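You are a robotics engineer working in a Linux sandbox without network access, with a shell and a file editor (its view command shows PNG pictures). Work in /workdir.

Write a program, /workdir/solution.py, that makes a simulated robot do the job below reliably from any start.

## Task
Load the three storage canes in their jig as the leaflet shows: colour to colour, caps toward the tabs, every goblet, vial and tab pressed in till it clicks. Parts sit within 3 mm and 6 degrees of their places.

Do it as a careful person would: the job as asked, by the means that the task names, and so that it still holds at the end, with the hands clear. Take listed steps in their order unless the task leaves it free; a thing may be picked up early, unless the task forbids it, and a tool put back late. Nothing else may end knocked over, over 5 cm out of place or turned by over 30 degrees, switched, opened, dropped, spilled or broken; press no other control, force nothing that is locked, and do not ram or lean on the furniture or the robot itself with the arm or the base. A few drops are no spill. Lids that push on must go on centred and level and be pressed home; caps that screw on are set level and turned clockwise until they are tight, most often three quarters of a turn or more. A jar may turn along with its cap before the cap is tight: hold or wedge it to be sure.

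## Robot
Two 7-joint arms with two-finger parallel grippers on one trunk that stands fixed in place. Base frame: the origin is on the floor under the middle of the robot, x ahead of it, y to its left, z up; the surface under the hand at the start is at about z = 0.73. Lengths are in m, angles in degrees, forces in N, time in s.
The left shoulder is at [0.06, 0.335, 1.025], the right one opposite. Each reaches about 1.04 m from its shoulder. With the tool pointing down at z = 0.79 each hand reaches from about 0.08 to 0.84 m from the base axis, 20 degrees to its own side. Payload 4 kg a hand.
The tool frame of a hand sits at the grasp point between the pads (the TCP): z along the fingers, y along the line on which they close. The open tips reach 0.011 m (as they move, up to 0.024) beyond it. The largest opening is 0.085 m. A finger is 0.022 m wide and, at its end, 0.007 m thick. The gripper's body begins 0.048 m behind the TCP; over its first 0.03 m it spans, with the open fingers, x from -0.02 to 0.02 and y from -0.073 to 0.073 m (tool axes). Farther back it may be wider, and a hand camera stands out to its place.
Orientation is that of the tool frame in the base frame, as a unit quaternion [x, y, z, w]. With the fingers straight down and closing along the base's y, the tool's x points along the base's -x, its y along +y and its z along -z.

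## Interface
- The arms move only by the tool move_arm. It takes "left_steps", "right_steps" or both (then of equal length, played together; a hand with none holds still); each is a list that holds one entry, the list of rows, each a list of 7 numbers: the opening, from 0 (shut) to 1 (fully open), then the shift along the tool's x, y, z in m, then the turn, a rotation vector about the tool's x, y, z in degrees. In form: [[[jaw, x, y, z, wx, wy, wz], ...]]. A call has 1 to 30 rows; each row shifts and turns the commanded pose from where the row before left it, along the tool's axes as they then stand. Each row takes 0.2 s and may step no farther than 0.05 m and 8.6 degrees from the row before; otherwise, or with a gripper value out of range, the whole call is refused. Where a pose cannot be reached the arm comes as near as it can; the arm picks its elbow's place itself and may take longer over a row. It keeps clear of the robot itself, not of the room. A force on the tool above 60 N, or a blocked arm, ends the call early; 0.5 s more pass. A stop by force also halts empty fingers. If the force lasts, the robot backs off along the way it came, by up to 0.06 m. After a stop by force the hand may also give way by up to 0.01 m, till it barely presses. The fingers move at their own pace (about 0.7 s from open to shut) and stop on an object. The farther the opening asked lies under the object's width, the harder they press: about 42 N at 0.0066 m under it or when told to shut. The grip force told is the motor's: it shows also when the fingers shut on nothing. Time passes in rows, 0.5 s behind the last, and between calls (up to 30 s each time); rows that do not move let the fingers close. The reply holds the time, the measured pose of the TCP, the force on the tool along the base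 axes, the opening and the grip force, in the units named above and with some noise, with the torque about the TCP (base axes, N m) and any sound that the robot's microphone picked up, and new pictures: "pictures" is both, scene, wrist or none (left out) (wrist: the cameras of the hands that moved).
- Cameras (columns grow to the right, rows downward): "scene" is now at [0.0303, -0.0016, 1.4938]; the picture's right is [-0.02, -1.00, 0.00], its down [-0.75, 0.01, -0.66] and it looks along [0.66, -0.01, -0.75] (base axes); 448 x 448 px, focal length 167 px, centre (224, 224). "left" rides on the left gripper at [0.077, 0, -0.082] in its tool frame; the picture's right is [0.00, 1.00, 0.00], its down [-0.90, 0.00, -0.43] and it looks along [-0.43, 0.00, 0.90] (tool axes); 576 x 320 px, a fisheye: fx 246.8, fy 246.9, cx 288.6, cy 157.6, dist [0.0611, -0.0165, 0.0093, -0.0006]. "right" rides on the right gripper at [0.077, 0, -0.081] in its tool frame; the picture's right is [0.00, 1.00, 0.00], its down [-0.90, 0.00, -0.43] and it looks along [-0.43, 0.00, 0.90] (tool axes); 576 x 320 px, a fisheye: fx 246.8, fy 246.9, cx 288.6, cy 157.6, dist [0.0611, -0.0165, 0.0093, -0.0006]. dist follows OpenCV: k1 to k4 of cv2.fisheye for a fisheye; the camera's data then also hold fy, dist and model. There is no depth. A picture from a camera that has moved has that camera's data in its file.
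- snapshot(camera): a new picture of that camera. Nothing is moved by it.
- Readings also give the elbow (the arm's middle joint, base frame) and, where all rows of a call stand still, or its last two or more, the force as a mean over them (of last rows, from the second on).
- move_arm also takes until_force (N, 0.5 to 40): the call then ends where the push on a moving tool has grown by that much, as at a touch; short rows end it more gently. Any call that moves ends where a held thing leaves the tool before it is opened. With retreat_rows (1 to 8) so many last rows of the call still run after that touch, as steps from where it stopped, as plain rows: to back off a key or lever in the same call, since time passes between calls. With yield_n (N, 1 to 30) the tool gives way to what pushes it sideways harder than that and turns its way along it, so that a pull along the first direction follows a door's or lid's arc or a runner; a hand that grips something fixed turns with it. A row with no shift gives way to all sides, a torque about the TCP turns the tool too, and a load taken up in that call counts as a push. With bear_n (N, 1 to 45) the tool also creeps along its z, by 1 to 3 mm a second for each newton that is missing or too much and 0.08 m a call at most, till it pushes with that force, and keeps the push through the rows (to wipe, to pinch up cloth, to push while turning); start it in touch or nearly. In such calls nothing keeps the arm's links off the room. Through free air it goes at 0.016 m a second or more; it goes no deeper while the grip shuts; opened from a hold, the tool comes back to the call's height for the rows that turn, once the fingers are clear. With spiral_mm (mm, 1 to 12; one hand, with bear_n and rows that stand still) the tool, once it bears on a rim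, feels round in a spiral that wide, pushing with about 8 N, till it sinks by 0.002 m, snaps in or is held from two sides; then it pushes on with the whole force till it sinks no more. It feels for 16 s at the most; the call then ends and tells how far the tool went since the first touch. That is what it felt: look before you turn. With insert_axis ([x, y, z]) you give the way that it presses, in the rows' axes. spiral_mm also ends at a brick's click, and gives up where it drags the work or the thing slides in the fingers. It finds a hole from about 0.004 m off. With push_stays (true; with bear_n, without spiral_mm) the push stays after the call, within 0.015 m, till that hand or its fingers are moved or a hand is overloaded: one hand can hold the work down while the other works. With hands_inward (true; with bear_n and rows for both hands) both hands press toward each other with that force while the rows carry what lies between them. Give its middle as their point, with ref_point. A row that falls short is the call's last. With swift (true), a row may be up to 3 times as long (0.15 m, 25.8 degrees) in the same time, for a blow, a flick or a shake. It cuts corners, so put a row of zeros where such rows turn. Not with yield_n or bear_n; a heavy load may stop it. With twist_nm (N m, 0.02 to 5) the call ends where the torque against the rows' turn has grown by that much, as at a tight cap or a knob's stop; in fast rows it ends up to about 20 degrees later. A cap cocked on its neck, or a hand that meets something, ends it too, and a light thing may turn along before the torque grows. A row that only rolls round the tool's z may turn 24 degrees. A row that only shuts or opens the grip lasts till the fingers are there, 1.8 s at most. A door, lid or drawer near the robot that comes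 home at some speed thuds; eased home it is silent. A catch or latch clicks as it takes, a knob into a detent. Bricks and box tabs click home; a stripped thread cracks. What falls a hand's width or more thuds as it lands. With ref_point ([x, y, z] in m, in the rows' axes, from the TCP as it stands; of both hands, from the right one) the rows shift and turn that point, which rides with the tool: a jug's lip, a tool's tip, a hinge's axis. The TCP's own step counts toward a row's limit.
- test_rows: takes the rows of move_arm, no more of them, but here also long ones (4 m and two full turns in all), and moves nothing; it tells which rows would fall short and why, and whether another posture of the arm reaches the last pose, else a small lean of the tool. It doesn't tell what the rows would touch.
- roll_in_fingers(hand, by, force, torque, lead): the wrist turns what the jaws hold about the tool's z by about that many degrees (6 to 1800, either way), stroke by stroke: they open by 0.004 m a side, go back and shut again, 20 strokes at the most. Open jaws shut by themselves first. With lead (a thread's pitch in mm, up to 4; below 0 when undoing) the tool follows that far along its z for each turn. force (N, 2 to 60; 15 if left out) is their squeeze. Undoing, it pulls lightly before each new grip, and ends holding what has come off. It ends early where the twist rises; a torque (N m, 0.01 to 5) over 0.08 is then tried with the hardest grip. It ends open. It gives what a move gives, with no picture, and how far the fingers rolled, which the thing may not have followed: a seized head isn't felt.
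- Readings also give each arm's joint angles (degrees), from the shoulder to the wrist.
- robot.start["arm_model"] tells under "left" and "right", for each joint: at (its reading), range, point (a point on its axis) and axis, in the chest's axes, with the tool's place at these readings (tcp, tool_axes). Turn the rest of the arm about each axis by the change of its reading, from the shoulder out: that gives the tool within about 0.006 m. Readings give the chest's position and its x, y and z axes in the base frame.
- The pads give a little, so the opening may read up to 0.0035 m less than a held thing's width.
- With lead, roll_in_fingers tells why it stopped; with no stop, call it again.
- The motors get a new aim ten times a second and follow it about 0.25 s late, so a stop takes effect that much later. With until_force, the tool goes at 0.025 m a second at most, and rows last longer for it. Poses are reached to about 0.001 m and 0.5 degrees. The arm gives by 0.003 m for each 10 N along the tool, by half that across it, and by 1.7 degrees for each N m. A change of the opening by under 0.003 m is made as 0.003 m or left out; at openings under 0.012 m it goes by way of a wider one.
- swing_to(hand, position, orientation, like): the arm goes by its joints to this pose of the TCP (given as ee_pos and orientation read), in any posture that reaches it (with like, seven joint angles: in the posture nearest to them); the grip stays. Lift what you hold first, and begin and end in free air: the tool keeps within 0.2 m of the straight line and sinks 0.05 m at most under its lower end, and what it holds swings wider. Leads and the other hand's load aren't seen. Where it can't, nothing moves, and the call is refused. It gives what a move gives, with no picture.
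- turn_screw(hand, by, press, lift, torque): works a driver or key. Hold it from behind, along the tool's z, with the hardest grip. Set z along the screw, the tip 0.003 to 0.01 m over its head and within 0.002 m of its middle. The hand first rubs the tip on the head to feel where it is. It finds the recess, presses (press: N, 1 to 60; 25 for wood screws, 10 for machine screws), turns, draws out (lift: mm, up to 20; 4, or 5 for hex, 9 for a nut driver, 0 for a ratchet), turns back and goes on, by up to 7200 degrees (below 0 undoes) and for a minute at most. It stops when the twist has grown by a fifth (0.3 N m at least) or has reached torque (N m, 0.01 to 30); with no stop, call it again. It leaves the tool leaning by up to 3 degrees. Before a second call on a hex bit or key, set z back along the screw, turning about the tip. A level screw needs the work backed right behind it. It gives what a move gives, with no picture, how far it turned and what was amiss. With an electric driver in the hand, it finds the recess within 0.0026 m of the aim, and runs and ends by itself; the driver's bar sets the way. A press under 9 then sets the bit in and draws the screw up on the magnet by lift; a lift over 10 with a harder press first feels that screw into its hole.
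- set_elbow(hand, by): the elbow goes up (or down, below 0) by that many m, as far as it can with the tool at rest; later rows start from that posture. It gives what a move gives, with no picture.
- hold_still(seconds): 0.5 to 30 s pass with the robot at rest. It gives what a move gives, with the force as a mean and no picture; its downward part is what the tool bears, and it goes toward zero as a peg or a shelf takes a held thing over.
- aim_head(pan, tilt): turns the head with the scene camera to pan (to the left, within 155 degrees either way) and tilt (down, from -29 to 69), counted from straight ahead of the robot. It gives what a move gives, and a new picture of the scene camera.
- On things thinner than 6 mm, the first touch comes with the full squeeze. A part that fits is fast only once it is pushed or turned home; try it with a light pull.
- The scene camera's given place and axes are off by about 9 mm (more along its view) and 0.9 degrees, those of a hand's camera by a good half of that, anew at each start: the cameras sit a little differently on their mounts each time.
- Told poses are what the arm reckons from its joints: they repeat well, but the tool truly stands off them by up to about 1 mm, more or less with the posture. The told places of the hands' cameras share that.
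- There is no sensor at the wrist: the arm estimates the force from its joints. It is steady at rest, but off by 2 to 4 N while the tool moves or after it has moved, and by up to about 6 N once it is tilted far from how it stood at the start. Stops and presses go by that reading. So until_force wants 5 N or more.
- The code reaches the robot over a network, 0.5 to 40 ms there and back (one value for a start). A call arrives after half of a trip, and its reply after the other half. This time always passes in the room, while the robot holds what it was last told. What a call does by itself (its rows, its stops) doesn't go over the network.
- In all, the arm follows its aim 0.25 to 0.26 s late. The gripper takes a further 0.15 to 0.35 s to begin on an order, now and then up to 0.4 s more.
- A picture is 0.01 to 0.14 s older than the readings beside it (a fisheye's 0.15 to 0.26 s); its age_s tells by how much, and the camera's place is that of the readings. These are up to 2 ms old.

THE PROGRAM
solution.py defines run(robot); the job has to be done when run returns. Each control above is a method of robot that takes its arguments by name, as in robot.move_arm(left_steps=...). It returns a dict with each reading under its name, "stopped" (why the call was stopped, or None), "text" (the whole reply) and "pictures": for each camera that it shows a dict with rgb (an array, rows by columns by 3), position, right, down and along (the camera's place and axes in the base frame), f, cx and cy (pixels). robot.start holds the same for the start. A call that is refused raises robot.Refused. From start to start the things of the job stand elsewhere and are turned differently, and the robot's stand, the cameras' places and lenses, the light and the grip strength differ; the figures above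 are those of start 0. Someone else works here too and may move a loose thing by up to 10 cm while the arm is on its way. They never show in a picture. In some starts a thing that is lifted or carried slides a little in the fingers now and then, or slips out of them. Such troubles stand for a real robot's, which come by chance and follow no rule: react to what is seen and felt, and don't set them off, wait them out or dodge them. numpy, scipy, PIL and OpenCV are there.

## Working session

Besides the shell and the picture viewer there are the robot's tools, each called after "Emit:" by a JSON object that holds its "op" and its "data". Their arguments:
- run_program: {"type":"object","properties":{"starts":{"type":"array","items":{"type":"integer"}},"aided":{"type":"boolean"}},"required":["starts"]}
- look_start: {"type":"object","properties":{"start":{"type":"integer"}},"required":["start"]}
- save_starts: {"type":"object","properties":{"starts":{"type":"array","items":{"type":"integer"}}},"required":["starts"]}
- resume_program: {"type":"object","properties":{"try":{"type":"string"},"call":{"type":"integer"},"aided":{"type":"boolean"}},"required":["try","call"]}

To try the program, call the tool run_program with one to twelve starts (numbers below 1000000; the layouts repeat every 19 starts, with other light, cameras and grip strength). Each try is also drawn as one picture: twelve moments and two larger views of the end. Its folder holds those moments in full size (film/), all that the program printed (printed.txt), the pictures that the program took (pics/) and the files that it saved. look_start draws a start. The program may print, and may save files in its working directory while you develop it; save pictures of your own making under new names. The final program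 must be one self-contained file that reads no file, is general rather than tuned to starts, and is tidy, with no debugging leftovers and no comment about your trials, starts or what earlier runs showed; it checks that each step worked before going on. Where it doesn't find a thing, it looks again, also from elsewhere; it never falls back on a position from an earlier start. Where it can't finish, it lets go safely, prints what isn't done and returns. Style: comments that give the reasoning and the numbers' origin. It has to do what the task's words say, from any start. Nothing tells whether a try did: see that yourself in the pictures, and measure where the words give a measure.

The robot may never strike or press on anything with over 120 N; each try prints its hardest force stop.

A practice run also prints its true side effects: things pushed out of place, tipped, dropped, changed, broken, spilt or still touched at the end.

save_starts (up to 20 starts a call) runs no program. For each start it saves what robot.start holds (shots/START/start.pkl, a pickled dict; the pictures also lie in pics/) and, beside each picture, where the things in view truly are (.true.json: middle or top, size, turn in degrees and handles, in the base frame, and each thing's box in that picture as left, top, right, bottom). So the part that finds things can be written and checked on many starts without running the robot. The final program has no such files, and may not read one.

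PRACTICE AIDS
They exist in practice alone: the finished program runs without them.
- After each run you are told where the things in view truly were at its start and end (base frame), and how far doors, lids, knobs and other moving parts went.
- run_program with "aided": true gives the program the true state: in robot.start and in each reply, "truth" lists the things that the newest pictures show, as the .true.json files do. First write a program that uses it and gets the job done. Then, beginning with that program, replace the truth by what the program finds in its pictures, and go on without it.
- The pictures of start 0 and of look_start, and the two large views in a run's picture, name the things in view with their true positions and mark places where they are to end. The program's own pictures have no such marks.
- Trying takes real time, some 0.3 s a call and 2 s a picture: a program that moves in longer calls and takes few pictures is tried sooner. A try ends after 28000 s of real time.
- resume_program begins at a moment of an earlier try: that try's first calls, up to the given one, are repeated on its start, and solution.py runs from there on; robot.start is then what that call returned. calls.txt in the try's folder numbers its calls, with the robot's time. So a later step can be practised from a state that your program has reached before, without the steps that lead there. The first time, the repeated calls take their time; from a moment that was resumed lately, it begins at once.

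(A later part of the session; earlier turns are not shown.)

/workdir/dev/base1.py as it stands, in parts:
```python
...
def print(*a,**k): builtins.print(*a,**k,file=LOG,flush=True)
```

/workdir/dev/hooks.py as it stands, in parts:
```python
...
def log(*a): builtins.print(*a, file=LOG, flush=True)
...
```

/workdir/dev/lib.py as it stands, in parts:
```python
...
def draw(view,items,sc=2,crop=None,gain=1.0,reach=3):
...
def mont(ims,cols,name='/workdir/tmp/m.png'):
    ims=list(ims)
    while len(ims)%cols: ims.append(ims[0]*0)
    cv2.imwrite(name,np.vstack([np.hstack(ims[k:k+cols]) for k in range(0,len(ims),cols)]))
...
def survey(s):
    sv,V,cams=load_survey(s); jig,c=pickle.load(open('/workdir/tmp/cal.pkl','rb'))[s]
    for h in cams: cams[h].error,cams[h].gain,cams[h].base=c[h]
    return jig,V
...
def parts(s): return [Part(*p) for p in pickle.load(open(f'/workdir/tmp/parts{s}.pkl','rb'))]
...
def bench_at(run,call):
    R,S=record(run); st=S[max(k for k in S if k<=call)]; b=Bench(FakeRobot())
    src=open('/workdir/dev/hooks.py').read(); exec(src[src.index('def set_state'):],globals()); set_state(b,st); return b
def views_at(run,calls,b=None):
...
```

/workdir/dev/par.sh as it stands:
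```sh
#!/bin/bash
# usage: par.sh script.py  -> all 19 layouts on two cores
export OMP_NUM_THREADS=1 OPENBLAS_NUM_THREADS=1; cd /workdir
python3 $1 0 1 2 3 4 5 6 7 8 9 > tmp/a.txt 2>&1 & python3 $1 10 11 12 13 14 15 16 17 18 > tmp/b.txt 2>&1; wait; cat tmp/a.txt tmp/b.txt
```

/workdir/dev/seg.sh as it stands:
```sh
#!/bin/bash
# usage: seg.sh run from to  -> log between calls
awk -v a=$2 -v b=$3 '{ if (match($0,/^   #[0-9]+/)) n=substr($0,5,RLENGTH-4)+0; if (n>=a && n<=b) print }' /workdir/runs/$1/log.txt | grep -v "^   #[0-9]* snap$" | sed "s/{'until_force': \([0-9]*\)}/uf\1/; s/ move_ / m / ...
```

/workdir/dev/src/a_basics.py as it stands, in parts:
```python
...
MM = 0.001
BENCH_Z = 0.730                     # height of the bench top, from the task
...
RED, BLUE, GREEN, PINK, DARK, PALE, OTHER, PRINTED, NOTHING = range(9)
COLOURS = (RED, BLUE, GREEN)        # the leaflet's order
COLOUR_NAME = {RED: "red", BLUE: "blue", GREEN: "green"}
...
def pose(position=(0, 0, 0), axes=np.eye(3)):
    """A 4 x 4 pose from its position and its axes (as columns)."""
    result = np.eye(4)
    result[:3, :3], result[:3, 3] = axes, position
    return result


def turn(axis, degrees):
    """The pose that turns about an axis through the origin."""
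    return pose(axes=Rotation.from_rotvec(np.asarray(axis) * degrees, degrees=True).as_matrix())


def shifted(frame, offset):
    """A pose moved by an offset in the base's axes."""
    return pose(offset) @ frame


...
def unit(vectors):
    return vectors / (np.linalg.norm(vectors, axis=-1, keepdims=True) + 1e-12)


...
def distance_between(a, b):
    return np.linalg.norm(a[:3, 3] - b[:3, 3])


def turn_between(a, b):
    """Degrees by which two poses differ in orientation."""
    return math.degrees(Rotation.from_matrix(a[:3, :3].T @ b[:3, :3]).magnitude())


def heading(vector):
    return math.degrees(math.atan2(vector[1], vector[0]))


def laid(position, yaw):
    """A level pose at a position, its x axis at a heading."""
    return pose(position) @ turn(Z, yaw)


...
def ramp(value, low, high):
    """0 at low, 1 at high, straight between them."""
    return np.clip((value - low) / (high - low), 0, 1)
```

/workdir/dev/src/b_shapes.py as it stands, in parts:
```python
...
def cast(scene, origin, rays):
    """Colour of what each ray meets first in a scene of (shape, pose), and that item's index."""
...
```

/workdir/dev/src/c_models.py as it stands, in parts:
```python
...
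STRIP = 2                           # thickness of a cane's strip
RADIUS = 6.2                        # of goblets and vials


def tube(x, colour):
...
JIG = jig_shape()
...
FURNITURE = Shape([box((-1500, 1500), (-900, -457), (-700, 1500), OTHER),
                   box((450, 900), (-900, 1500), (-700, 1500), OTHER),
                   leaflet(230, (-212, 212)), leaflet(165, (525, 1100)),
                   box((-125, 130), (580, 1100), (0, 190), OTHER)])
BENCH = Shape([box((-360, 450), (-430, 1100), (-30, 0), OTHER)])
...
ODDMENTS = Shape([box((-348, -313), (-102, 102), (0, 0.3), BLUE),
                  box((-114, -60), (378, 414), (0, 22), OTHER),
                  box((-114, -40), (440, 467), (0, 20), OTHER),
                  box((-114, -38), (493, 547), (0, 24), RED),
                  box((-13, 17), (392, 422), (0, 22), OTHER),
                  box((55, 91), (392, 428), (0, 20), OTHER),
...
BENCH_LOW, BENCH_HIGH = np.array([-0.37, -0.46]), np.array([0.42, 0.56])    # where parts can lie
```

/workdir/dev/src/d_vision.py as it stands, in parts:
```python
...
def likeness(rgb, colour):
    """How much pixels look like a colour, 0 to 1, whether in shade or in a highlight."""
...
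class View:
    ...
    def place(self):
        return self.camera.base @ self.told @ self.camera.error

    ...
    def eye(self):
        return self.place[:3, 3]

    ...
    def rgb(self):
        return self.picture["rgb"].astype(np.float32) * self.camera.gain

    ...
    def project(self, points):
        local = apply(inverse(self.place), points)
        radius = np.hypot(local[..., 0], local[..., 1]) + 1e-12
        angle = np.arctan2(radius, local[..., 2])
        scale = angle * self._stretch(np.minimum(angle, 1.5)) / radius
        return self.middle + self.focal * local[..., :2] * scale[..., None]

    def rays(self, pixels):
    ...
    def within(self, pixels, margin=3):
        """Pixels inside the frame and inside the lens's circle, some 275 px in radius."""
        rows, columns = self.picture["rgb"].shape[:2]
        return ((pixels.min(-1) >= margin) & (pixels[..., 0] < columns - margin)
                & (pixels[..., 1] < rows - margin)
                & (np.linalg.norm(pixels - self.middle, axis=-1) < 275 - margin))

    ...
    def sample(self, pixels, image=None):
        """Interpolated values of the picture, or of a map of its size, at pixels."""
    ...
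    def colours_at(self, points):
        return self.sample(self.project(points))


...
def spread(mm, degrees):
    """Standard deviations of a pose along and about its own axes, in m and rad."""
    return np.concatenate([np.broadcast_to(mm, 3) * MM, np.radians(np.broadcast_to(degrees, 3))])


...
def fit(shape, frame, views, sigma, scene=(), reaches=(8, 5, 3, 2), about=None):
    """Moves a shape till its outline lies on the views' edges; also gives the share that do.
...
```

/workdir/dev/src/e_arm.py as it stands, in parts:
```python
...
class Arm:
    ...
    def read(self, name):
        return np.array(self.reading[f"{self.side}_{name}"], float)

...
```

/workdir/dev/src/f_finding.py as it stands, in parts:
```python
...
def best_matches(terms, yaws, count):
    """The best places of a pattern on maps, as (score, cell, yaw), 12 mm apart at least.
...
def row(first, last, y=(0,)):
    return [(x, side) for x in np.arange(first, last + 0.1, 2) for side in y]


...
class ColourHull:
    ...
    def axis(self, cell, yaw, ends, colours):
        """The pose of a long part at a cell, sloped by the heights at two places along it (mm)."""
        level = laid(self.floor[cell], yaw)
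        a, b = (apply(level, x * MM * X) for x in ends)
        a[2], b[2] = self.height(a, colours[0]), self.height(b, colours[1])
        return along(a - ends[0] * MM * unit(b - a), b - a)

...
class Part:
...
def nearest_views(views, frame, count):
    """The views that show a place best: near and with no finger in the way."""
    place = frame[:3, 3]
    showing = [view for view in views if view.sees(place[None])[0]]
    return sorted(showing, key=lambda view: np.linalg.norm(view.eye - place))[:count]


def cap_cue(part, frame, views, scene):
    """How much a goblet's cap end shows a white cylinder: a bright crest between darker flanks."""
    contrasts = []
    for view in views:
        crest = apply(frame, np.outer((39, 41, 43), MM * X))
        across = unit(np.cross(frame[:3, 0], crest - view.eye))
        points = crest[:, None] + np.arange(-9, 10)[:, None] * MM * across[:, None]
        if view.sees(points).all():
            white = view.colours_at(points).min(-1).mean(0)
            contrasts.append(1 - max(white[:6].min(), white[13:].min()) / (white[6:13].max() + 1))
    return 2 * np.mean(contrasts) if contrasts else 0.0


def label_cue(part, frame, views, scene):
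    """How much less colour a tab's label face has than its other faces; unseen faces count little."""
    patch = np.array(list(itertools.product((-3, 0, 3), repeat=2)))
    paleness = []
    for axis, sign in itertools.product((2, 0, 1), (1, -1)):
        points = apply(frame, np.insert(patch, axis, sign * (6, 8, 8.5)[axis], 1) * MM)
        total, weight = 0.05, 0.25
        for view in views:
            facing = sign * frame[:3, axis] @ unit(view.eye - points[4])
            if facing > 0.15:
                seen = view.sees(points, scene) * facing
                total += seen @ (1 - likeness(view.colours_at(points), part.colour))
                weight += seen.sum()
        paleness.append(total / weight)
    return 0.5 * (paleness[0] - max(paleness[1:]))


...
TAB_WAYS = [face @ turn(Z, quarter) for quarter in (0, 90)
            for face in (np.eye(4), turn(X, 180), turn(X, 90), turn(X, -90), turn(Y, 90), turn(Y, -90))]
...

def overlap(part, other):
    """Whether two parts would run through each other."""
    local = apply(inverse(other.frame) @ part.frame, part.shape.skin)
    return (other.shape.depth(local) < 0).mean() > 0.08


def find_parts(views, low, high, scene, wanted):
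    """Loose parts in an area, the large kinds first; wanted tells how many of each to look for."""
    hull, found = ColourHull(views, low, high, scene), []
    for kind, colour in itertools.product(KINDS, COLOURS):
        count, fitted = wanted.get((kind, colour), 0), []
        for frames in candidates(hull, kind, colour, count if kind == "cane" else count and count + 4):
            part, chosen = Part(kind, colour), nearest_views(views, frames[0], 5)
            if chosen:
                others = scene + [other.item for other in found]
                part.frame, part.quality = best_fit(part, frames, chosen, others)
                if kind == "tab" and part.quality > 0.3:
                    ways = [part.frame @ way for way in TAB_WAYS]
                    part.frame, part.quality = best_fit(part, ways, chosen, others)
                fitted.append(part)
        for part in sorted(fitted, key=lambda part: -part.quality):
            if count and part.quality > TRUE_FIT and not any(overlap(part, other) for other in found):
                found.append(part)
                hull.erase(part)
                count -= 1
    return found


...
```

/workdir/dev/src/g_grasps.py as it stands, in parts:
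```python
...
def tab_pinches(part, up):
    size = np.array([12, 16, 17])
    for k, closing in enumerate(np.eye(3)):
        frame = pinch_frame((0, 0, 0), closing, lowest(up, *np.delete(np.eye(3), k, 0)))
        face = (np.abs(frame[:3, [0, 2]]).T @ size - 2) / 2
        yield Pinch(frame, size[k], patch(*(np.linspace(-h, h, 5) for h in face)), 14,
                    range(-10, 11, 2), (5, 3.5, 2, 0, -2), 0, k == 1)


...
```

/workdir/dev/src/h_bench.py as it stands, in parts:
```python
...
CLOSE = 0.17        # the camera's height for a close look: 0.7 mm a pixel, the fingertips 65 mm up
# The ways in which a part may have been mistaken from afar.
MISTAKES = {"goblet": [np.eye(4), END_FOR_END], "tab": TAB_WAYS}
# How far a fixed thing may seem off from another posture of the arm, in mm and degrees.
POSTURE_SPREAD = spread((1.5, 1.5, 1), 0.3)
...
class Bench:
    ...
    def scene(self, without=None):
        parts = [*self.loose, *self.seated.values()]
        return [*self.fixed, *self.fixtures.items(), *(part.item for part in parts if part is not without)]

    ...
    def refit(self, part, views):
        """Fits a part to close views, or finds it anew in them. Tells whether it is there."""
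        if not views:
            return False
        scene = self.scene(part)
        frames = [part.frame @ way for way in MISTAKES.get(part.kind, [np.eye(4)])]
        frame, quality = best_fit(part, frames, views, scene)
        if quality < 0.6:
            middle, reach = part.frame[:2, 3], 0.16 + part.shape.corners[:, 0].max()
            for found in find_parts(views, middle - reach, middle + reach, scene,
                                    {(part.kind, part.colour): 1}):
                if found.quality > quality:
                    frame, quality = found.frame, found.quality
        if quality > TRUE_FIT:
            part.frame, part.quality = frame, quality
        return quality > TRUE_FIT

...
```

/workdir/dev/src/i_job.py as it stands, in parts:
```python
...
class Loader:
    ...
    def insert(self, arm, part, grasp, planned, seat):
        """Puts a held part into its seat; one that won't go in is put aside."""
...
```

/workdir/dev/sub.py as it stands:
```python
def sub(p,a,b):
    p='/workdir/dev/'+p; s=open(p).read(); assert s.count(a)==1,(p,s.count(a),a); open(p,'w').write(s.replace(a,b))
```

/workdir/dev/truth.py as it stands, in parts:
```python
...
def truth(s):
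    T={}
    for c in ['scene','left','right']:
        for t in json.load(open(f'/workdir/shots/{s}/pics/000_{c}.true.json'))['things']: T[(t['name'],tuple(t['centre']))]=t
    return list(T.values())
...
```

```bash
cd /workdir && cp -r dev/src dev/src_013 && python3 - <<'EOF'
import sys; sys.path.insert(0,'dev')
from sub import sub
s=open('dev/src/f_finding.py').read()
a=s.index('def label_cue'); b=s.index('def overlap')
new='''def tab_surface():
    """Points that tile a tab's five coloured faces, their normals, and their areas in mm2."""
    rows = []
    for normal in (X, -X, Y, -Y, -Z):
        counts = np.where(normal, 1, TAB_SIZE // 2)
        cells = itertools.product(*((np.arange(n) + 0.5) / n - 0.5 for n in counts))
        area = np.prod(np.where(normal, 1, TAB_SIZE / counts))
        rows += [((cell + normal / 2) * TAB_SIZE * MM, normal, area) for cell in np.array(list(cells))]
    return tuple(np.array(column) for column in zip(*rows))


TAB_SURFACE = tab_surface()
# Three lines on a tab's underside: in its slot, which is 3 mm by 8.5 mm, and either side of it.
SLOT_LINES = np.array([[(x, y, -8.5) for y in (-2.5, 0, 2.5)] for x in (0, 3.8, -3.8)]) * MM


def colour_evidence(view, colour, place, scene):
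    """A map of the pixels round a place: 1 for a colour that nothing known explains, -1 for none."""
    pixels = np.mgrid[-45:46, -45:46].reshape(2, -1).T + view.project(place).astype(int)
    pixels = pixels[view.within(pixels)]
    known, owner = cast([view.fingers, *scene], view.eye, view.rays(pixels))
    evidence, (u, v) = np.zeros(view.rgb.shape[:2], np.float32), pixels.T
    evidence[v, u] = np.minimum(2 * likeness(view.rgb[v, u], colour) - 1, known != colour) * (owner != 0)
    return evidence


def tab_scores(colour, frames, views, scene):
    """How much colour a tab explains in each of some poses, in mm2 a view; a dark slot adds to it.

    A tab is nearly a cube, so its outline hardly tells which face is up; its label and slot do.
    """
    frames, total = np.array(frames), 0
    points, normals, areas = TAB_SURFACE
    for view in views:
        evidence = colour_evidence(view, colour, frames[:, :3, 3].mean(0), scene)
        sight = np.einsum("hji,hj->hi", frames[:, :3, :3], unit(view.eye - frames[:, :3, 3]))
        spots = np.einsum("hij,nj->hni", frames[:, :3], np.pad(
            np.vstack([points, *SLOT_LINES]), ((0, 0), (0, 1)), constant_values=1))
        pixels = view.project(spots)
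        weight = np.maximum(sight @ normals.T, 0) * areas
        total += (weight * view.sample(pixels[:, :-9], evidence)).sum(1)
        slot, *beside = view.sample(pixels[:, -9:])[..., 2 * (colour == BLUE) + (colour == GREEN)].reshape(-1, 3, 3).mean(2).T
        darkness = ramp(slot / (np.minimum(*beside) + 1), 0.9, 0.5)
        total += 60 * np.maximum(-sight[:, 2], 0) * (2 * darkness - 0.5)
    return total / len(views)


def tab_poses(colour, place, views, scene):
    """The likeliest poses of a tab that rests on a face within 8 mm of a place, each another way."""
    shifts = [(x, y, 0) for x, y in itertools.product(np.linspace(-8 * MM, 8 * MM, 9), repeat=2)]
    ways = []
    for face, quarters in ((np.eye(4), 2), (turn(X, 180), 2), (turn(X, 90), 4), (turn(Y, 90), 4)):
        height = max(place[2], BENCH_Z + np.abs(face[2, :3]) @ TAB_SIZE * MM / 2)
        ways += [[shifted(laid((*place[:2], height), 90 * quarter + yaw) @ face, shift)
                  for yaw in range(0, 90, 18) for shift in shifts] for quarter in range(quarters)]
    scores = tab_scores(colour, sum(ways, []), views, scene).reshape(len(ways), -1)
    return [ways[k][scores[k].argmax()] for k in np.argsort(-scores.max(1))[:4]]


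END_FOR_END = pose(-6.25 * MM * X) @ turn(Z, 180) @ pose(6.25 * MM * X)     # about a goblet's colour
# How far a rough pose may be off, in mm and degrees; a tube's roll means nothing.
ROUGH = {"cane": spread(5, (20, 2, 2)), "goblet": spread(5, (0.01, 5, 5)),
         "vial": spread(4, (0.01, 8, 10)), "tab": spread(2, 6)}


def best_fit(part, rough, views, scene):
    """Fits a part in all the ways in which it might fill a rough pose: the best, and its quality."""
    def fits(frames, views, *reaches):
        return [fit(part.shape, frame, views, ROUGH[part.kind], scene, *reaches) for frame in frames]

    if part.kind == "cane":
        ways = [rough @ turn(Z, end) @ pose(5 * MM * Z) @ turn(X, roll) @ pose(-5 * MM * Z)
                for end in (0, 180) for roll in (0, 45, -45, 90, -90, 180)]
        likely = sorted(fits(ways, views[:4], (6, 3)), key=lambda result: -result[1])[:4]
        return max(fits([frame for frame, _ in likely], views), key=lambda result: result[1])
    if part.kind == "goblet":
        return max(fits([rough, rough @ END_FOR_END], views),
                   key=lambda result: result[1] + cap_cue(result[0], views))
    if part.kind == "tab":
        results = fits(tab_poses(part.colour, rough[:3, 3], views, scene), views, (4, 3, 2, 2))
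        scores = tab_scores(part.colour, [frame for frame, _ in results], views, scene)
        frame, quality = results[scores.argmax()]
        part.score = scores
        return frame, quality
    return fits([rough], views)[0]


def candidates(hull, kind, colour, count):
    """Rough poses of parts of one kind and colour."""
    plan = hull.plan(colour)
    if kind == "cane":
        terms = [(plan, row(-144, 144, (-2, 2)), 1), (plan, row(-144, 144, (-18, 18)), -0.5)]
        yaws = np.arange(0, 180, 1.5)
    elif kind == "goblet":
        terms = [(plan, row(-38, 38, (-2, 2)), 1), (plan, row(-38, 38, (-14, 14)), -0.5)]
        yaws = np.arange(0, 180, 4)
    elif kind == "vial":
        terms = [(plan, row(14, 20, (-2, 0, 2)), 0.6), (plan, row(-6, 4), -0.4),
                 (hull.plan(PINK), row(-17, -15, (-2, 0, 2)), 0.5)]
        yaws = np.arange(0, 360, 6)
    else:       # with its label up, a tab shows colour on half of its area only
        terms, yaws = [(plan, row(-6, 6, (-6, -3, 0, 3, 6)), 2)], np.arange(0, 90, 15)
    for score, cell, yaw in best_matches(terms, yaws, count):
        if score < 0.4:
            break
        if kind == "cane":
            yield hull.axis(cell, yaw, (-100, 100), (colour, colour)) @ pose(-3 * MM * Z)
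        elif kind == "goblet":
            yield hull.axis(cell, yaw, (-28, 28), (colour, colour)) @ pose(6.25 * MM * X)
        elif kind == "vial":
            yield hull.axis(cell, yaw, (-16.6, 16.7), (PINK, colour))
        else:
            yield pose((*hull.floor[cell][:2], hull.height(hull.floor[cell], colour)))


'''
s=s[:a]+new+s[b:]
s=s.replace('def cap_cue(part, frame, views, scene):','def cap_cue(frame, views):')
a=s.index('        for frames in candidates('); b=s.index('        for part in sorted(fitted')
s=s[:a]+'''        for rough in candidates(hull, kind, colour, count if kind == "cane" else count and count + 4):
            part, chosen = Part(kind, colour), nearest_views(views, rough, 5)
            if chosen:
                others = scene + [other.item for other in found]
                part.frame, part.quality = best_fit(part, rough, chosen, others)
                fitted.append(part)
'''+s[b:]
open('dev/src/f_finding.py','w').write(s)
sub('src/c_models.py','RADIUS = 6.2                        # of goblets and vials\n','RADIUS = 6.2                        # of goblets and vials\nTAB_SIZE = np.array([12, 16, 17])\n')
sub('src/g_grasps.py','''    size = np.array([12, 16, 17])
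''','')
sub('src/g_grasps.py','@ size - 2','@ TAB_SIZE - 2'); sub('src/g_grasps.py','size[k]','TAB_SIZE[k]')
sub('src/h_bench.py','''# The ways in which a part may have been mistaken from afar.
MISTAKES = {"goblet": [np.eye(4), END_FOR_END], "tab": TAB_WAYS}
''','')
sub('src/h_bench.py','''        frames = [part.frame @ way for way in MISTAKES.get(part.kind, [np.eye(4)])]
        frame, quality = best_fit(part, frames, views, scene)
''','''        frame, quality = best_fit(part, part.frame, views, scene)
''')
EOF
cat > tmp/t_tab.py <<'EOF'
exec(open('/workdir/dev/lib.py').read())
import re,warnings; warnings.simplefilter('ignore')
ims=[]
for run in ('013_start0','013_start3'):
    for l in open(f'/workdir/runs/{run}/log.txt'):
        m=re.match(r'>> handle =+ (\w+) tab \[(.*?)\].*call (\d+)',l)
        if not m: continue
        c=int(m[3]); b=bench_at(run,c); col={v:k for k,v in COLOUR_NAME.items()}[m[1]]; p=next(q for q in b.loose if q.kind=='tab' and q.colour==col)
        V=views_at(run,range(c+1,c+13),b)[:3]; t=time.time()
        f,q=best_fit(p,p.frame,V,b.scene(p))
        print(run[-1],c,m[1],'was',np.round(p.frame[:3,3]*1000),'->',np.round(f[:3,3]*1000,1),'up',np.round(f[2,:3],2),'q%.2f'%q,np.round(p.score),'%.1fs'%(time.time()-t))
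        ims+=[draw(v,[(p.shape,f)],sc=3,crop=(f[:3,3],128,128)) for v in V]
mont(ims,15)
EOF
OMP_NUM_THREADS=1 python3 tmp/t_tab.py
```

```text
0 892 blue was [ 696. -198.  737.] -> [ 695.7 -197.7  736.3] up [-1.    0.04  0.04] q0.68 [257. 255. 236. 235.] 1.4s
0 917 blue was [448. -31. 736.] -> [447.8 -31.  735.4] up [-1.    0.04 -0.01] q0.78 [266. 229. 227. 205.] 1.1s
0 943 blue was [408. -70. 739.] -> [408.9 -67.3 738.2] up [ 0.03 -0.   -1.  ] q0.80 [318. 318. 213. 196.] 1.2s
0 969 blue was [408. -71. 738.] -> [408.4 -70.6 737.7] up [-0.02  1.   -0.01] q0.82 [220. 163. 219. 178.] 1.1s
0 996 blue was [407.  10. 739.] -> [409.3   8.8 738.3] up [ 0.01 -0.    1.  ] q0.72 [ 64.  39. -82. -76.] 1.1s
0 1040 red was [ 508. -259.  736.] -> [ 507.6 -259.5  735.7] up [-1.   -0.08  0.03] q0.76 [259. 226. 225. 228.] 1.1s
0 1067 red was [407. -70. 739.] -> [407.7 -66.5 738.4] up [0.01 0.02 1.  ] q0.65 [  26.   43.  -87. -100.] 1.1s
0 1136 red was [ 561. -181.  759.] -> [ 561.4 -180.1  755.1] up [0.01 0.01 1.  ] q0.47 [  2.   1. -59. -47.] 1.3s
0 1194 green was [ 726. -322.  736.] -> [ 724.8 -321.9  735.9] up [-1.    0.03 -0.  ] q0.76 [268. 205. 225. 240.] 1.2s
0 1220 green was [408. -70. 739.] -> [407.9 -66.1 737.8] up [ 0.   -0.01  1.  ] q0.74 [ 58.  37. -83. -85.] 1.2s
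3 810 green was [413. -74. 736.] -> [412.8 -74.3 735.6] up [-0.99  0.02  0.11] q0.84 [202. 172. 169. 171.] 1.2s
3 836 green was [416. -30. 739.] -> [415.5 -22.9 737.6] up [-0.    0.04  1.  ] q0.74 [ 38.  37. -80. -87.] 1.3s
3 863 green was [417. -29. 739.] -> [416.7 -29.2 738.2] up [-0.01  0.01  1.  ] q0.79 [ 45.  25. -92. -94.] 1.2s
3 889 green was [418. -30. 739.] -> [417.8 -30.5 739.1] up [-0.   -0.02  1.  ] q0.80 [  48.   20.  -97. -102.] 1.3s
3 931 red was [ 692. -244.  735.] -> [ 691.7 -243.7  737.4] up [ 0.11  0.99 -0.1 ] q0.65 [181. 181. 158. 135.] 1.2s
3 967 red was [435. -82. 740.] -> [435.3 -83.8 739.2] up [ 0.04  0.03 -1.  ] q0.70 [249. 246. 140. 151.] 1.3s
3 992 red was [417. -90. 738.] -> [418.4 -89.4 737.9] up [0.05 1.   0.01] q0.73 [167. 169. 116. 129.] 1.2s
3 1026 red was [ 326. -188.  734.] -> [ 326.2 -188.4  736. ] up [-1.    0.04  0.05] q0.75 [249. 224. 253. 243.] 1.2s
3 1062 red was [417. -30. 739.] -> [413.9 -32.2 738.7] up [0.02 0.02 1.  ] q0.65 [  14.   17. -108. -122.] 1.2s
3 1121 red was [417. -29. 739.] -> [416.9 -27.8 738.5] up [ 0.   -0.01  1.  ] q0.75 [   9.   23. -113. -113.] 1.2s
3 1186 blue was [ 461. -405.  735.] -> [ 460.5 -404.7  735.9] up [-1.   -0.03  0.03] q0.73 [247. 247. 220. 217.] 1.2s
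3 1212 blue was [417. -90. 736.] -> [417.5 -83.  738.4] up [0.01 0.04 1.  ] q0.59 [  36.   13.  -84. -106.] 1.4s
3 1233 blue was [419. -84. 736.] -> [418.4 -83.  738.2] up [ 0.03 -0.05  1.  ] q0.54 [  33.   25.  -94. -120.] 1.2s
3 1268 blue was [417. -90. 739.] -> [417.5 -80.5 738. ] up [-0.06  1.   -0.01] q0.33 [ 70. 104.  51.   4.] 1.4s
3 1294 blue was [417. -90. 739.] -> [417.5 -88.  739.1] up [-0.01 -0.04  1.  ] q0.54 [  41.   10. -121. -135.] 1.2s
3 1303 blue was [415. -89. 726.] -> [417.9 -88.2 739.3] up [0.03 0.05 1.  ] q0.59 [ 66.  66. -91. -91.] 1.3s
```

View /workdir/tmp/m.png

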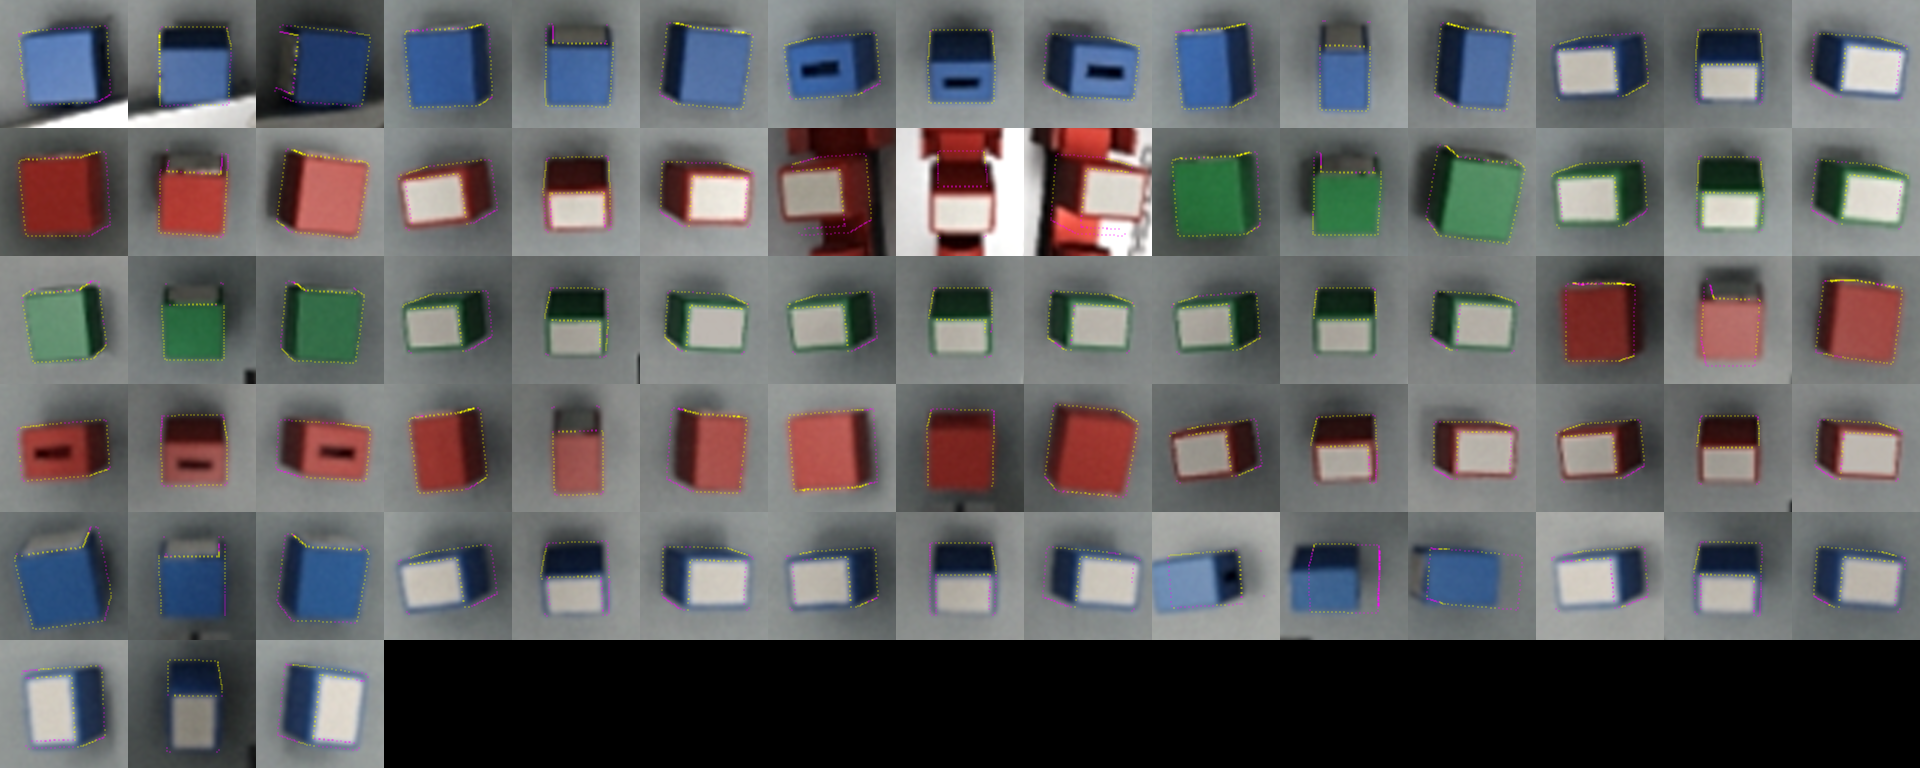

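```bash
cd /workdir && python3 - <<'EOF'
import sys; sys.path.insert(0,'dev')
from sub import sub
s=open('dev/src/f_finding.py').read()
a=s.index('def tab_surface'); b=s.index('def colour_evidence')
s=s[:a]+'''def tab_surface():
    """Points that tile a tab, their normals, and their areas in mm2; the label's count as negative."""
    rows = []
    for normal in (X, -X, Y, -Y, Z, -Z):
        size, weight = (np.array([10, 13, 17]), -0.5) if normal is Z else (TAB_SIZE, 1)
        counts = np.where(normal, 1, size // 2)
        cells = np.array(list(itertools.product(*((np.arange(n) + 0.5) / n - 0.5 for n in counts))))
        area = weight * np.prod(np.where(normal, 1, size / counts))
        rows += [((cell + normal / 2) * size * MM, normal, area) for cell in cells]
    return tuple(np.array(column) for column in zip(*rows))


TAB_SURFACE = tab_surface()
# Three lines on a tab's underside: in its slot, which is 3 mm by 8.5 mm, and either side of it.
SLOT_LINES = np.array([(x, y, -8.5) for x in (0, 3.8, -3.8) for y in (-2.5, 0, 2.5)]) * MM


'''+s[b:]
a=s.index('    frames, total = np.array(frames), 0'); b=s.index('def tab_poses')
s=s[:a]+'''    points, normals, areas = TAB_SURFACE
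    axes, middles = np.array(frames)[:, :3, :3], np.array(frames)[:, :3, 3]
    surface, slot = (middles[:, None] + local @ axes.transpose(0, 2, 1) for local in (points, SLOT_LINES))
    total = 0
    for view in views:
        evidence = colour_evidence(view, colour, middles.mean(0), scene)
        sight = np.einsum("hi,hij->hj", unit(view.eye - middles), axes)
        shown = np.maximum(sight @ normals.T, 0) * areas
        total += (shown * view.sample(view.project(surface), evidence)).sum(1)
        inside, *beside = view.colours_at(slot).max(-1).reshape(-1, 3, 3).mean(2).T
        darkness = ramp(inside / (np.minimum(*beside) + 1), 0.9, 0.5)
        total += np.maximum(-sight[:, 2], 0) * (120 * darkness - 30)
    return total / len(views)


'''+s[b:]
open('dev/src/f_finding.py','w').write(s)
sub('src/f_finding.py','''        results = fits(tab_poses(part.colour, rough[:3, 3], views, scene), views, (4, 3, 2, 2))
        scores = tab_scores(part.colour, [frame for frame, _ in results], views, scene)
        frame, quality = results[scores.argmax()]
        part.score = scores
        return frame, quality
''','''        ways = [rough, *tab_poses(part.colour, rough[:3, 3], views, scene)]
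        frames, qualities = zip(*fits(ways, views, (4, 3, 2, 2)))
        scores = tab_scores(part.colour, frames, views, scene)
        best = np.argmax(scores + 60 * np.array(qualities))
        part.score = scores, qualities, frames
        return frames[best], qualities[best] * ramp(scores[best], 20, 50)
''')
sub('../tmp/t_tab.py',"np.round(p.score)","np.round(p.score[0]),np.round(p.score[1],2),[round(min(turn_between(f,g),turn_between(f@turn(Z,180),g))) for g in p.score[2]]")
sub('../tmp/t_tab.py',"'was',np.round(p.frame[:3,3]*1000),","")
EOF
OMP_NUM_THREADS=1 python3 tmp/t_tab.py
```

```text
0 892 blue -> [ 695.6 -197.7  736.1] up [-1.    0.05  0.06] q0.67 [272. 267. 263. 234. 249.] [0.67 0.68 0.68 0.55 0.64] [0, 1, 3, 178, 76] 1.2s
0 917 blue -> [447.8 -31.  735.4] up [-1.    0.04 -0.01] q0.78 [274. 280. 228. 227. 198.] [0.73 0.78 0.65 0.79 0.58] [5, 0, 88, 179, 91] 1.0s
0 943 blue -> [408.9 -67.3 738.2] up [ 0.03 -0.   -1.  ] q0.80 [  7. 318. 318. 208. 188.] [0.42 0.8  0.79 0.64 0.66] [179, 0, 1, 89, 91] 1.1s
0 969 blue -> [408.4 -70.6 737.7] up [-0.02  1.   -0.01] q0.82 [234. 234. 176. 233. 178.] [0.82 0.82 0.53 0.83 0.74] [0, 0, 89, 4, 178] 1.0s
0 996 blue -> [409.3   8.8 738.3] up [ 0.01 -0.    1.  ] q0.72 [121. 123.  97. -88. -81.] [0.72 0.72 0.44 0.42 0.47] [2, 0, 89, 91, 87] 1.1s
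0 1040 red -> [ 507.6 -259.5  735.7] up [-1.   -0.08  0.03] q0.76 [273. 272. 230. 226. 225.] [0.74 0.76 0.69 0.57 0.73] [0, 0, 76, 91, 177] 1.0s
0 1067 red -> [407.7 -66.5 738.4] up [0.01 0.02 1.  ] q0.65 [100.  82. 101. -88. -81.] [0.63 0.44 0.65 0.33 0.18] [1, 89, 0, 87, 110] 1.1s
0 1136 red -> [ 561.3 -181.8  759.4] up [-0. -0.  1.] q0.59 [ 60.  60.  54. -58. -45.] [0.59 0.59 0.47 0.15 0.16] [0, 0, 89, 91, 92] 1.1s
0 1194 green -> [ 724.8 -321.9  735.9] up [-1.    0.03  0.  ] q0.77 [284. 284. 200. 253. 225.] [0.77 0.76 0.56 0.64 0.76] [0, 0, 91, 88, 178] 1.1s
0 1220 green -> [407.9 -66.1 737.8] up [ 0.   -0.01  1.  ] q0.74 [115. 116.  94. -89. -80.] [0.73 0.74 0.47 0.42 0.43] [0, 0, 89, 90, 86] 1.0s
3 810 green -> [412.8 -74.3 735.6] up [-0.99  0.02  0.11] q0.84 [219. 219. 179. 167. 159.] [0.83 0.84 0.62 0.65 0.59] [1, 0, 82, 90, 91] 1.1s
3 836 green -> [415.4 -22.9 737.5] up [-0.    0.04  1.  ] q0.79 [ -33.   97.   96.  -67. -100.] [0.16 0.74 0.79 0.15 0.23] [3, 1, 0, 122, 110] 1.0s
3 863 green -> [416.7 -29.2 738.2] up [-0.01  0.01  1.  ] q0.79 [104. 104.  81. -91. -96.] [0.79 0.79 0.48 0.4  0.45] [0, 0, 89, 97, 91] 1.2s
3 889 green -> [417.8 -30.5 739.1] up [0.   0.02 1.  ] q0.80 [ 107.  107.   77.  -99. -108.] [0.8  0.8  0.46 0.43 0.42] [0, 0, 89, 91, 89] 1.1s
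3 931 red -> [ 691.2 -243.6  735.7] up [-1.   -0.03 -0.04] q0.69 [178. 190. 192. 137. 143.] [0.46 0.65 0.69 0.58 0.6 ] [77, 82, 0, 89, 90] 1.1s
3 967 red -> [435.3 -83.8 739.2] up [ 0.04  0.03 -1.  ] q0.70 [ 69. 249. 246. 151. 136.] [0.5  0.7  0.7  0.65 0.61] [91, 0, 2, 87, 95] 1.1s
3 992 red -> [418.4 -89.4 737.9] up [0.05 1.   0.01] q0.73 [181. 181. 182. 130. 129.] [0.73 0.73 0.73 0.48 0.63] [3, 3, 0, 88, 177] 1.2s
3 1026 red -> [ 326.2 -188.4  736. ] up [-1.    0.04  0.05] q0.75 [217. 251. 244. 253. 235.] [0.73 0.67 0.66 0.75 0.63] [114, 89, 93, 0, 179] 1.0s
3 1062 red -> [413.9 -32.2 738.8] up [-0.02 -0.02  1.  ] q0.65 [  78.   71.   77.  -99. -105.] [0.65 0.45 0.65 0.16 0.35] [0, 90, 1, 120, 99] 1.2s
3 1121 red -> [416.9 -27.8 738.5] up [ 0.   -0.01  1.  ] q0.75 [  82.   67.   83. -101. -103.] [0.75 0.48 0.75 0.16 0.12] [0, 90, 0, 116, 112] 1.0s
3 1186 blue -> [ 460.5 -404.7  735.9] up [-1.   -0.03  0.03] q0.73 [271. 271. 270. 241. 227.] [0.72 0.73 0.72 0.47 0.63] [1, 0, 0, 89, 87] 1.1s
3 1212 blue -> [417.5 -83.  738.4] up [0.01 0.04 1.  ] q0.59 [-114.   95.   66.  -73. -113.] [0.23 0.59 0.41 0.14 0.23] [89, 0, 88, 118, 89] 1.1s
3 1233 blue -> [418.4 -83.  738.2] up [ 0.03 -0.05  1.  ] q0.54 [  92.   92.   85.  -83. -107.] [0.54 0.54 0.46 0.17 0.35] [1, 0, 88, 118, 95] 1.2s
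3 1268 blue -> [417.5 -80.5 738. ] up [-0.06  1.   -0.01] q0.33 [  1.  85. 113.  37.  34.] [0.19 0.24 0.33 0.06 0.17] [91, 17, 0, 96, 93] 1.1s
3 1294 blue -> [417.5 -88.  739.1] up [-0.01 -0.04  1.  ] q0.54 [ 100.  101.   68. -112.  -89.] [0.54 0.54 0.37 0.12 0.16] [0, 0, 89, 115, 116] 1.2s
3 1303 blue -> [418.4 -88.1 739.5] up [ 0.01 -0.04  1.  ] q0.62 [-95. 125. 125. -82. -82.] [0.26 0.62 0.59 0.25 0.26] [122, 0, 3, 117, 116] 1.1s
```

```bash
cd /workdir && python3 - <<'EOF'
import sys; sys.path.insert(0,'dev')
from sub import sub
sub('src/f_finding.py','''        ways = [rough, *tab_poses(part.colour, rough[:3, 3], views, scene)]
        frames, qualities = zip(*fits(ways, views, (4, 3, 2, 2)))
        scores = tab_scores(part.colour, frames, views, scene)
        best = np.argmax(scores + 60 * np.array(qualities))
        part.score = scores, qualities, frames
        return frames[best], qualities[best] * ramp(scores[best], 20, 50)
''','''        frames, qualities = zip(*(
            fit(part.shape, way, views, spread(2, (0.01, 0.01, 6)), scene, (4, 3, 2), pose(way[:3, 3]))
            for way in [rough, *tab_poses(part.colour, rough[:3, 3], views, scene)]))
        scores = tab_scores(part.colour, frames, views, scene)
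        best = np.argmax(scores + 60 * np.array(qualities))
        part.score = scores, qualities, frames
        frame, quality = fits([frames[best]], views, (4, 3, 2, 2))[0]
        return frame, quality * ramp(scores[best], 20, 50)
''')
EOF
OMP_NUM_THREADS=1 python3 tmp/t_tab.py
cat > dev/t_find.py <<'EOF'
exec(open('/workdir/dev/lib.py').read())
NAME={'cane':'storage cane','goblet':'straw goblet','vial':'practice vial','tab':'cane tab'}
wanted={(k,c):3 if k=='vial' else 1 for k in NAME for c in COLOURS}
for s in map(int,sys.argv[1:]):
    jig,V=survey(s); t=time.time(); o=pose(jig[:3,3])
    scene=[(FURNITURE,o),(BENCH,o),(ODDMENTS,o),(JIG,jig)]
    F=find_parts(V,jig[:2,3]+BENCH_LOW,jig[:2,3]+BENCH_HIGH,scene,wanted)
    T=truth(s); out=[]; qs={}; old=parts(s)
    for p in F:
        c=p.frame[:3,3]+(p.frame[:3,2]*0.0064 if p.kind=='cane' else 0)
        cand=[x for x in T if x['name']==COLOUR_NAME[p.colour]+' '+NAME[p.kind]]
        d=[np.linalg.norm(c-x['centre']) for x in cand]; qs.setdefault(p.kind,[]).append(p.quality)
        if not d or min(d)>0.02:
            if min(distance_between(p.frame,q.frame) for q in old if (q.kind,q.colour)==(p.kind,p.colour))>0.005: out.append('[%s? %s q%.2f]'%(p,np.round(c*1000).astype(int),p.quality))
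            continue
        x=cand[int(np.argmin(d))]; dy=(heading(p.frame[:3,0])-x['yaw']+180)%360-180
        if p.kind=='tab': dy=(heading(p.frame[:3,2])-x['yaw'])%360-180; dy=(dy+90)%180-90
        if min(d)>0.003 or abs(dy)>5 or (p.kind=='tab' and abs(p.frame[2,0])<0.99) or p.quality<0.45: out.append('%s d%s yaw%.0f up%s q%.2f;'%(p,np.round((c-x['centre'])*1000).astype(int),dy,np.round(p.frame[2,:3],1),p.quality))
    print(s,len(F),'%.0fs'%(time.time()-t),' '.join('%s%.2f'%(k[0],min(q)) for k,q in qs.items()),'|',' '.join(out),flush=True)
    pickle.dump([(p.kind,p.colour,p.frame) for p in F],open(f'/workdir/tmp/parts_new{s}.pkl','wb'))
EOF
dev/par.sh dev/t_find.py
```

```text
0 892 blue -> [ 695.6 -197.7  736. ] up [-1.    0.05  0.07] q0.68 [275. 261. 264. 227. 222.] [0.65 0.68 0.69 0.55 0.63] [2, 5, 5, 176, 87] 1.2s
0 917 blue -> [447.8 -31.  735.4] up [-1.    0.04 -0.01] q0.78 [279. 279. 227. 224. 200.] [0.78 0.77 0.63 0.74 0.57] [2, 2, 88, 179, 91] 1.0s
0 943 blue -> [408.9 -67.3 738.2] up [ 0.03 -0.   -1.  ] q0.79 [ 15. 313. 313. 205. 190.] [0.41 0.79 0.78 0.64 0.63] [178, 2, 2, 90, 90] 1.0s
0 969 blue -> [408.4 -70.6 737.7] up [-0.03  1.   -0.01] q0.82 [236. 236. 177. 236. 172.] [0.83 0.83 0.5  0.83 0.7 ] [2, 2, 88, 2, 179] 0.9s
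0 996 blue -> [409.2   8.9 738.3] up [-0.01 -0.02  1.  ] q0.72 [121. 121.  94. -92. -91.] [0.72 0.72 0.42 0.4  0.47] [1, 1, 89, 89, 91] 1.0s
0 1040 red -> [ 507.7 -259.6  735.7] up [-1.   -0.05  0.04] q0.74 [274. 273. 225. 226. 222.] [0.74 0.74 0.71 0.57 0.69] [6, 3, 87, 91, 178] 0.9s
0 1067 red -> [407.7 -66.5 738.3] up [0.01 0.02 1.  ] q0.65 [ 99.  77. 102. -91. -73.] [0.6  0.41 0.64 0.34 0.19] [2, 88, 1, 89, 107] 1.0s
0 1136 red -> [ 561.3 -181.7  759.4] up [0. 0. 1.] q0.59 [ 59.  59.  55. -50. -36.] [0.59 0.59 0.49 0.17 0.18] [0, 0, 90, 91, 91] 1.1s
0 1194 green -> [ 724.9 -322.   735.9] up [-1.    0.06 -0.  ] q0.77 [282. 283. 204. 236. 219.] [0.73 0.77 0.56 0.63 0.68] [3, 3, 91, 87, 179] 1.1s
0 1220 green -> [407.9 -66.2 737.7] up [ 0.   -0.01  1.  ] q0.73 [117. 117.  91. -89. -81.] [0.71 0.73 0.45 0.44 0.4 ] [1, 1, 89, 90, 90] 0.9s
3 810 green -> [412.8 -74.3 735.5] up [-0.99  0.01  0.12] q0.83 [218. 212. 184. 165. 141.] [0.81 0.82 0.72 0.65 0.61] [4, 7, 90, 91, 90] 1.0s
3 836 green -> [415.4 -22.9 737.5] up [-0.    0.04  1.  ] q0.78 [-42.  97.  98. -57. -88.] [0.11 0.78 0.8  0.24 0.24] [3, 2, 2, 118, 108] 1.0s
3 863 green -> [416.7 -29.2 738.2] up [ 0.01 -0.01  1.  ] q0.78 [106. 106.  80. -90. -97.] [0.81 0.81 0.5  0.44 0.43] [1, 1, 89, 89, 91] 1.1s
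3 889 green -> [417.8 -30.6 739.1] up [-0.   -0.02  1.  ] q0.80 [ 107.  107.   74. -100. -109.] [0.79 0.79 0.44 0.43 0.39] [1, 1, 88, 91, 89] 1.1s
3 931 red -> [ 691.2 -243.6  735.7] up [-1.   -0.02 -0.03] q0.70 [175. 190. 193. 145. 147.] [0.45 0.57 0.7  0.59 0.58] [76, 89, 2, 90, 90] 1.0s
3 967 red -> [434.7 -83.8 738.5] up [ 0.03 -0.04 -1.  ] q0.72 [ 44. 243. 243. 148. 128.] [0.44 0.68 0.67 0.6  0.59] [95, 3, 3, 93, 87] 1.0s
3 992 red -> [418.  -89.4 738. ] up [-0.01  1.    0.02] q0.73 [180. 180. 181. 128. 125.] [0.72 0.72 0.72 0.47 0.62] [1, 1, 1, 89, 179] 1.1s
3 1026 red -> [ 325.8 -188.3  734.9] up [-1.    0.03  0.04] q0.68 [216. 248. 230. 244. 235.] [0.74 0.65 0.67 0.72 0.56] [111, 3, 177, 90, 90] 0.9s
3 1062 red -> [413.9 -32.2 738.7] up [0.02 0.02 1.  ] q0.65 [  76.   65.   76.  -86. -105.] [0.65 0.4  0.66 0.15 0.24] [2, 87, 2, 116, 91] 1.1s
3 1121 red -> [416.9 -27.8 738.4] up [ 0.   -0.01  1.  ] q0.74 [ 81.  63.  81. -99. -97.] [0.75 0.46 0.75 0.13 0.11] [1, 90, 1, 112, 109] 1.0s
3 1186 blue -> [ 460.4 -404.7  735.9] up [-1.   -0.02  0.03] q0.72 [271. 271. 270. 240. 233.] [0.69 0.71 0.72 0.45 0.54] [4, 2, 2, 89, 89] 1.1s
3 1212 blue -> [417.6 -83.  738.3] up [0.01 0.03 1.  ] q0.60 [-135.   94.   79.  -63. -114.] [0.09 0.57 0.33 0.16 0.23] [89, 2, 84, 119, 89] 1.1s
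3 1233 blue -> [418.5 -83.  738.3] up [-0.03  0.05  1.  ] q0.54 [  96.   89.   80.  -77. -100.] [0.46 0.52 0.44 0.17 0.15] [2, 4, 88, 116, 88] 1.2s
3 1268 blue -> [417.5 -80.5 737.7] up [-0.06  1.   -0.  ] q0.37 [ -6. 110. 103.  31.  31.] [0.2  0.37 0.28 0.04 0.17] [90, 5, 6, 95, 91] 1.0s
3 1294 blue -> [417.5 -88.  739.1] up [-0.01 -0.04  1.  ] q0.54 [ 100.   99.   75. -113.  -87.] [0.54 0.54 0.38 0.11 0.15] [2, 2, 90, 112, 118] 1.1s
3 1303 blue -> [418.3 -88.  739.4] up [ 0.01 -0.03  1.  ] q0.63 [-91. 115. 115. -87. -86.] [0.24 0.56 0.55 0.26 0.27] [121, 2, 3, 119, 120] 1.1s
0 18 56s c0.84 g0.87 v0.82 t0.72 | blue tab d[ 0 -1  0] yaw-28 up[-1.   0.1  0. ] q0.72;
1 18 53s c0.82 g0.81 v0.74 t0.73 | red tab d[ 1  0 -1] yaw-88 up[0.1 1.  0.1] q0.80;
2 18 55s c0.84 g0.85 v0.82 t0.82 | 
3 18 53s c0.79 g0.74 v0.72 t0.75 | 
4 18 53s c0.79 g0.81 v0.76 t0.73 | red tab d[-2  0 -2] yaw-1 up[-0.1  1.   0. ] q0.84;
5 18 52s c0.86 g0.84 v0.77 t0.84 | red tab d[0 0 0] yaw-90 up[-1.   0.   0.1] q0.87;
6 18 52s c0.85 g0.86 v0.78 t0.86 | 
7 18 53s c0.82 g0.80 v0.76 t0.80 | 
8 18 52s c0.85 g0.83 v0.78 t0.82 | 
9 18 51s c0.82 g0.86 v0.78 t0.78 | 
10 18 55s c0.78 g0.87 v0.77 t0.82 | 
11 18 52s c0.83 g0.89 v0.80 t0.80 | 
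12 18 53s c0.80 g0.81 v0.81 t0.75 | green goblet d[ 9 10  0] yaw179 up[ 0. -0.  1.] q0.85; red tab d[1 1 1] yaw2 up[-1.  -0.1  0.1] q0.79;
13 18 53s c0.79 g0.73 v0.78 t0.72 | red tab d[1 1 0] yaw89 up[-1.  0. -0.] q0.72;
14 18 53s c0.83 g0.86 v0.80 t0.82 | blue tab d[-1  1 -1] yaw-89 up[-1.   0.  -0.1] q0.82;
15 18 53s c0.81 g0.85 v0.70 t0.78 | 
16 18 52s c0.83 g0.91 v0.70 t0.82 | 
17 18 51s c0.84 g0.80 v0.78 t0.86 | 
18 18 53s c0.80 g0.86 v0.75 t0.68 | red tab d[-1 -1 -1] yaw-89 up[-1.  0.  0.] q0.68; blue tab d[0 0 0] yaw-80 up[-1.   0.1  0.1] q0.80;
```

```bash
cd /workdir && dev/seg.sh 013_start3 1026 1040 | grep -E "refit|best"; cat > tmp/v3.py <<'EOF'
exec(open('/workdir/dev/lib.py').read())
ims=[]
for run,c,pos in (('013_start3',1026,(326,-188,736)),('013_start3',931,(691,-243.6,736)),('013_start3',810,(412.8,-74.3,736))):
    V=views_at(run,range(c+1,c+13))[:3]
    for v in V: ims.append(draw(v,[],sc=7,crop=(np.array(pos)*MM,320,320),gain=1.8)); print(c,np.round((v.eye-np.array(pos)*MM)*1000))
mont(ims,6)
EOF
OMP_NUM_THREADS=1 python3 tmp/v3.py
```

```text
<< refit True 4 views q0.87 [ 326.1 -188. 733.9] ypr [-110. 20.4 -179.4] (7s cpu)
<< best right bench cost 9.4 grasp 0.3 w16.0 open28.0 slant 0>55 tool [ 326.6 -185.9 757.5] ypr [ 69.7 -0.4 179.4] (4s cpu)
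<< refit True 3 views q0.77 [ 325.8 -188.3 735.7] ypr [ 28.7 -86.2 40.8] (1s cpu)
<< best left bench cost 6.7 grasp 0.9 w16.0 open28.0 slant 17>54 tool [ 324.2 -195.3 759. ] ypr [-111.3 17.1 177.4] (5s cpu)
1026 [ 68.  -8. 166.]
1026 [ 31.  81. 165.]
1026 [-38.  60. 158.]
931 [-57. -38. 166.]
931 [ 27. -83. 167.]
931 [ 66.   4. 167.]
810 [ 40. -64. 179.]
810 [ 91.  17. 178.]
810 [  7.  63. 178.]
```

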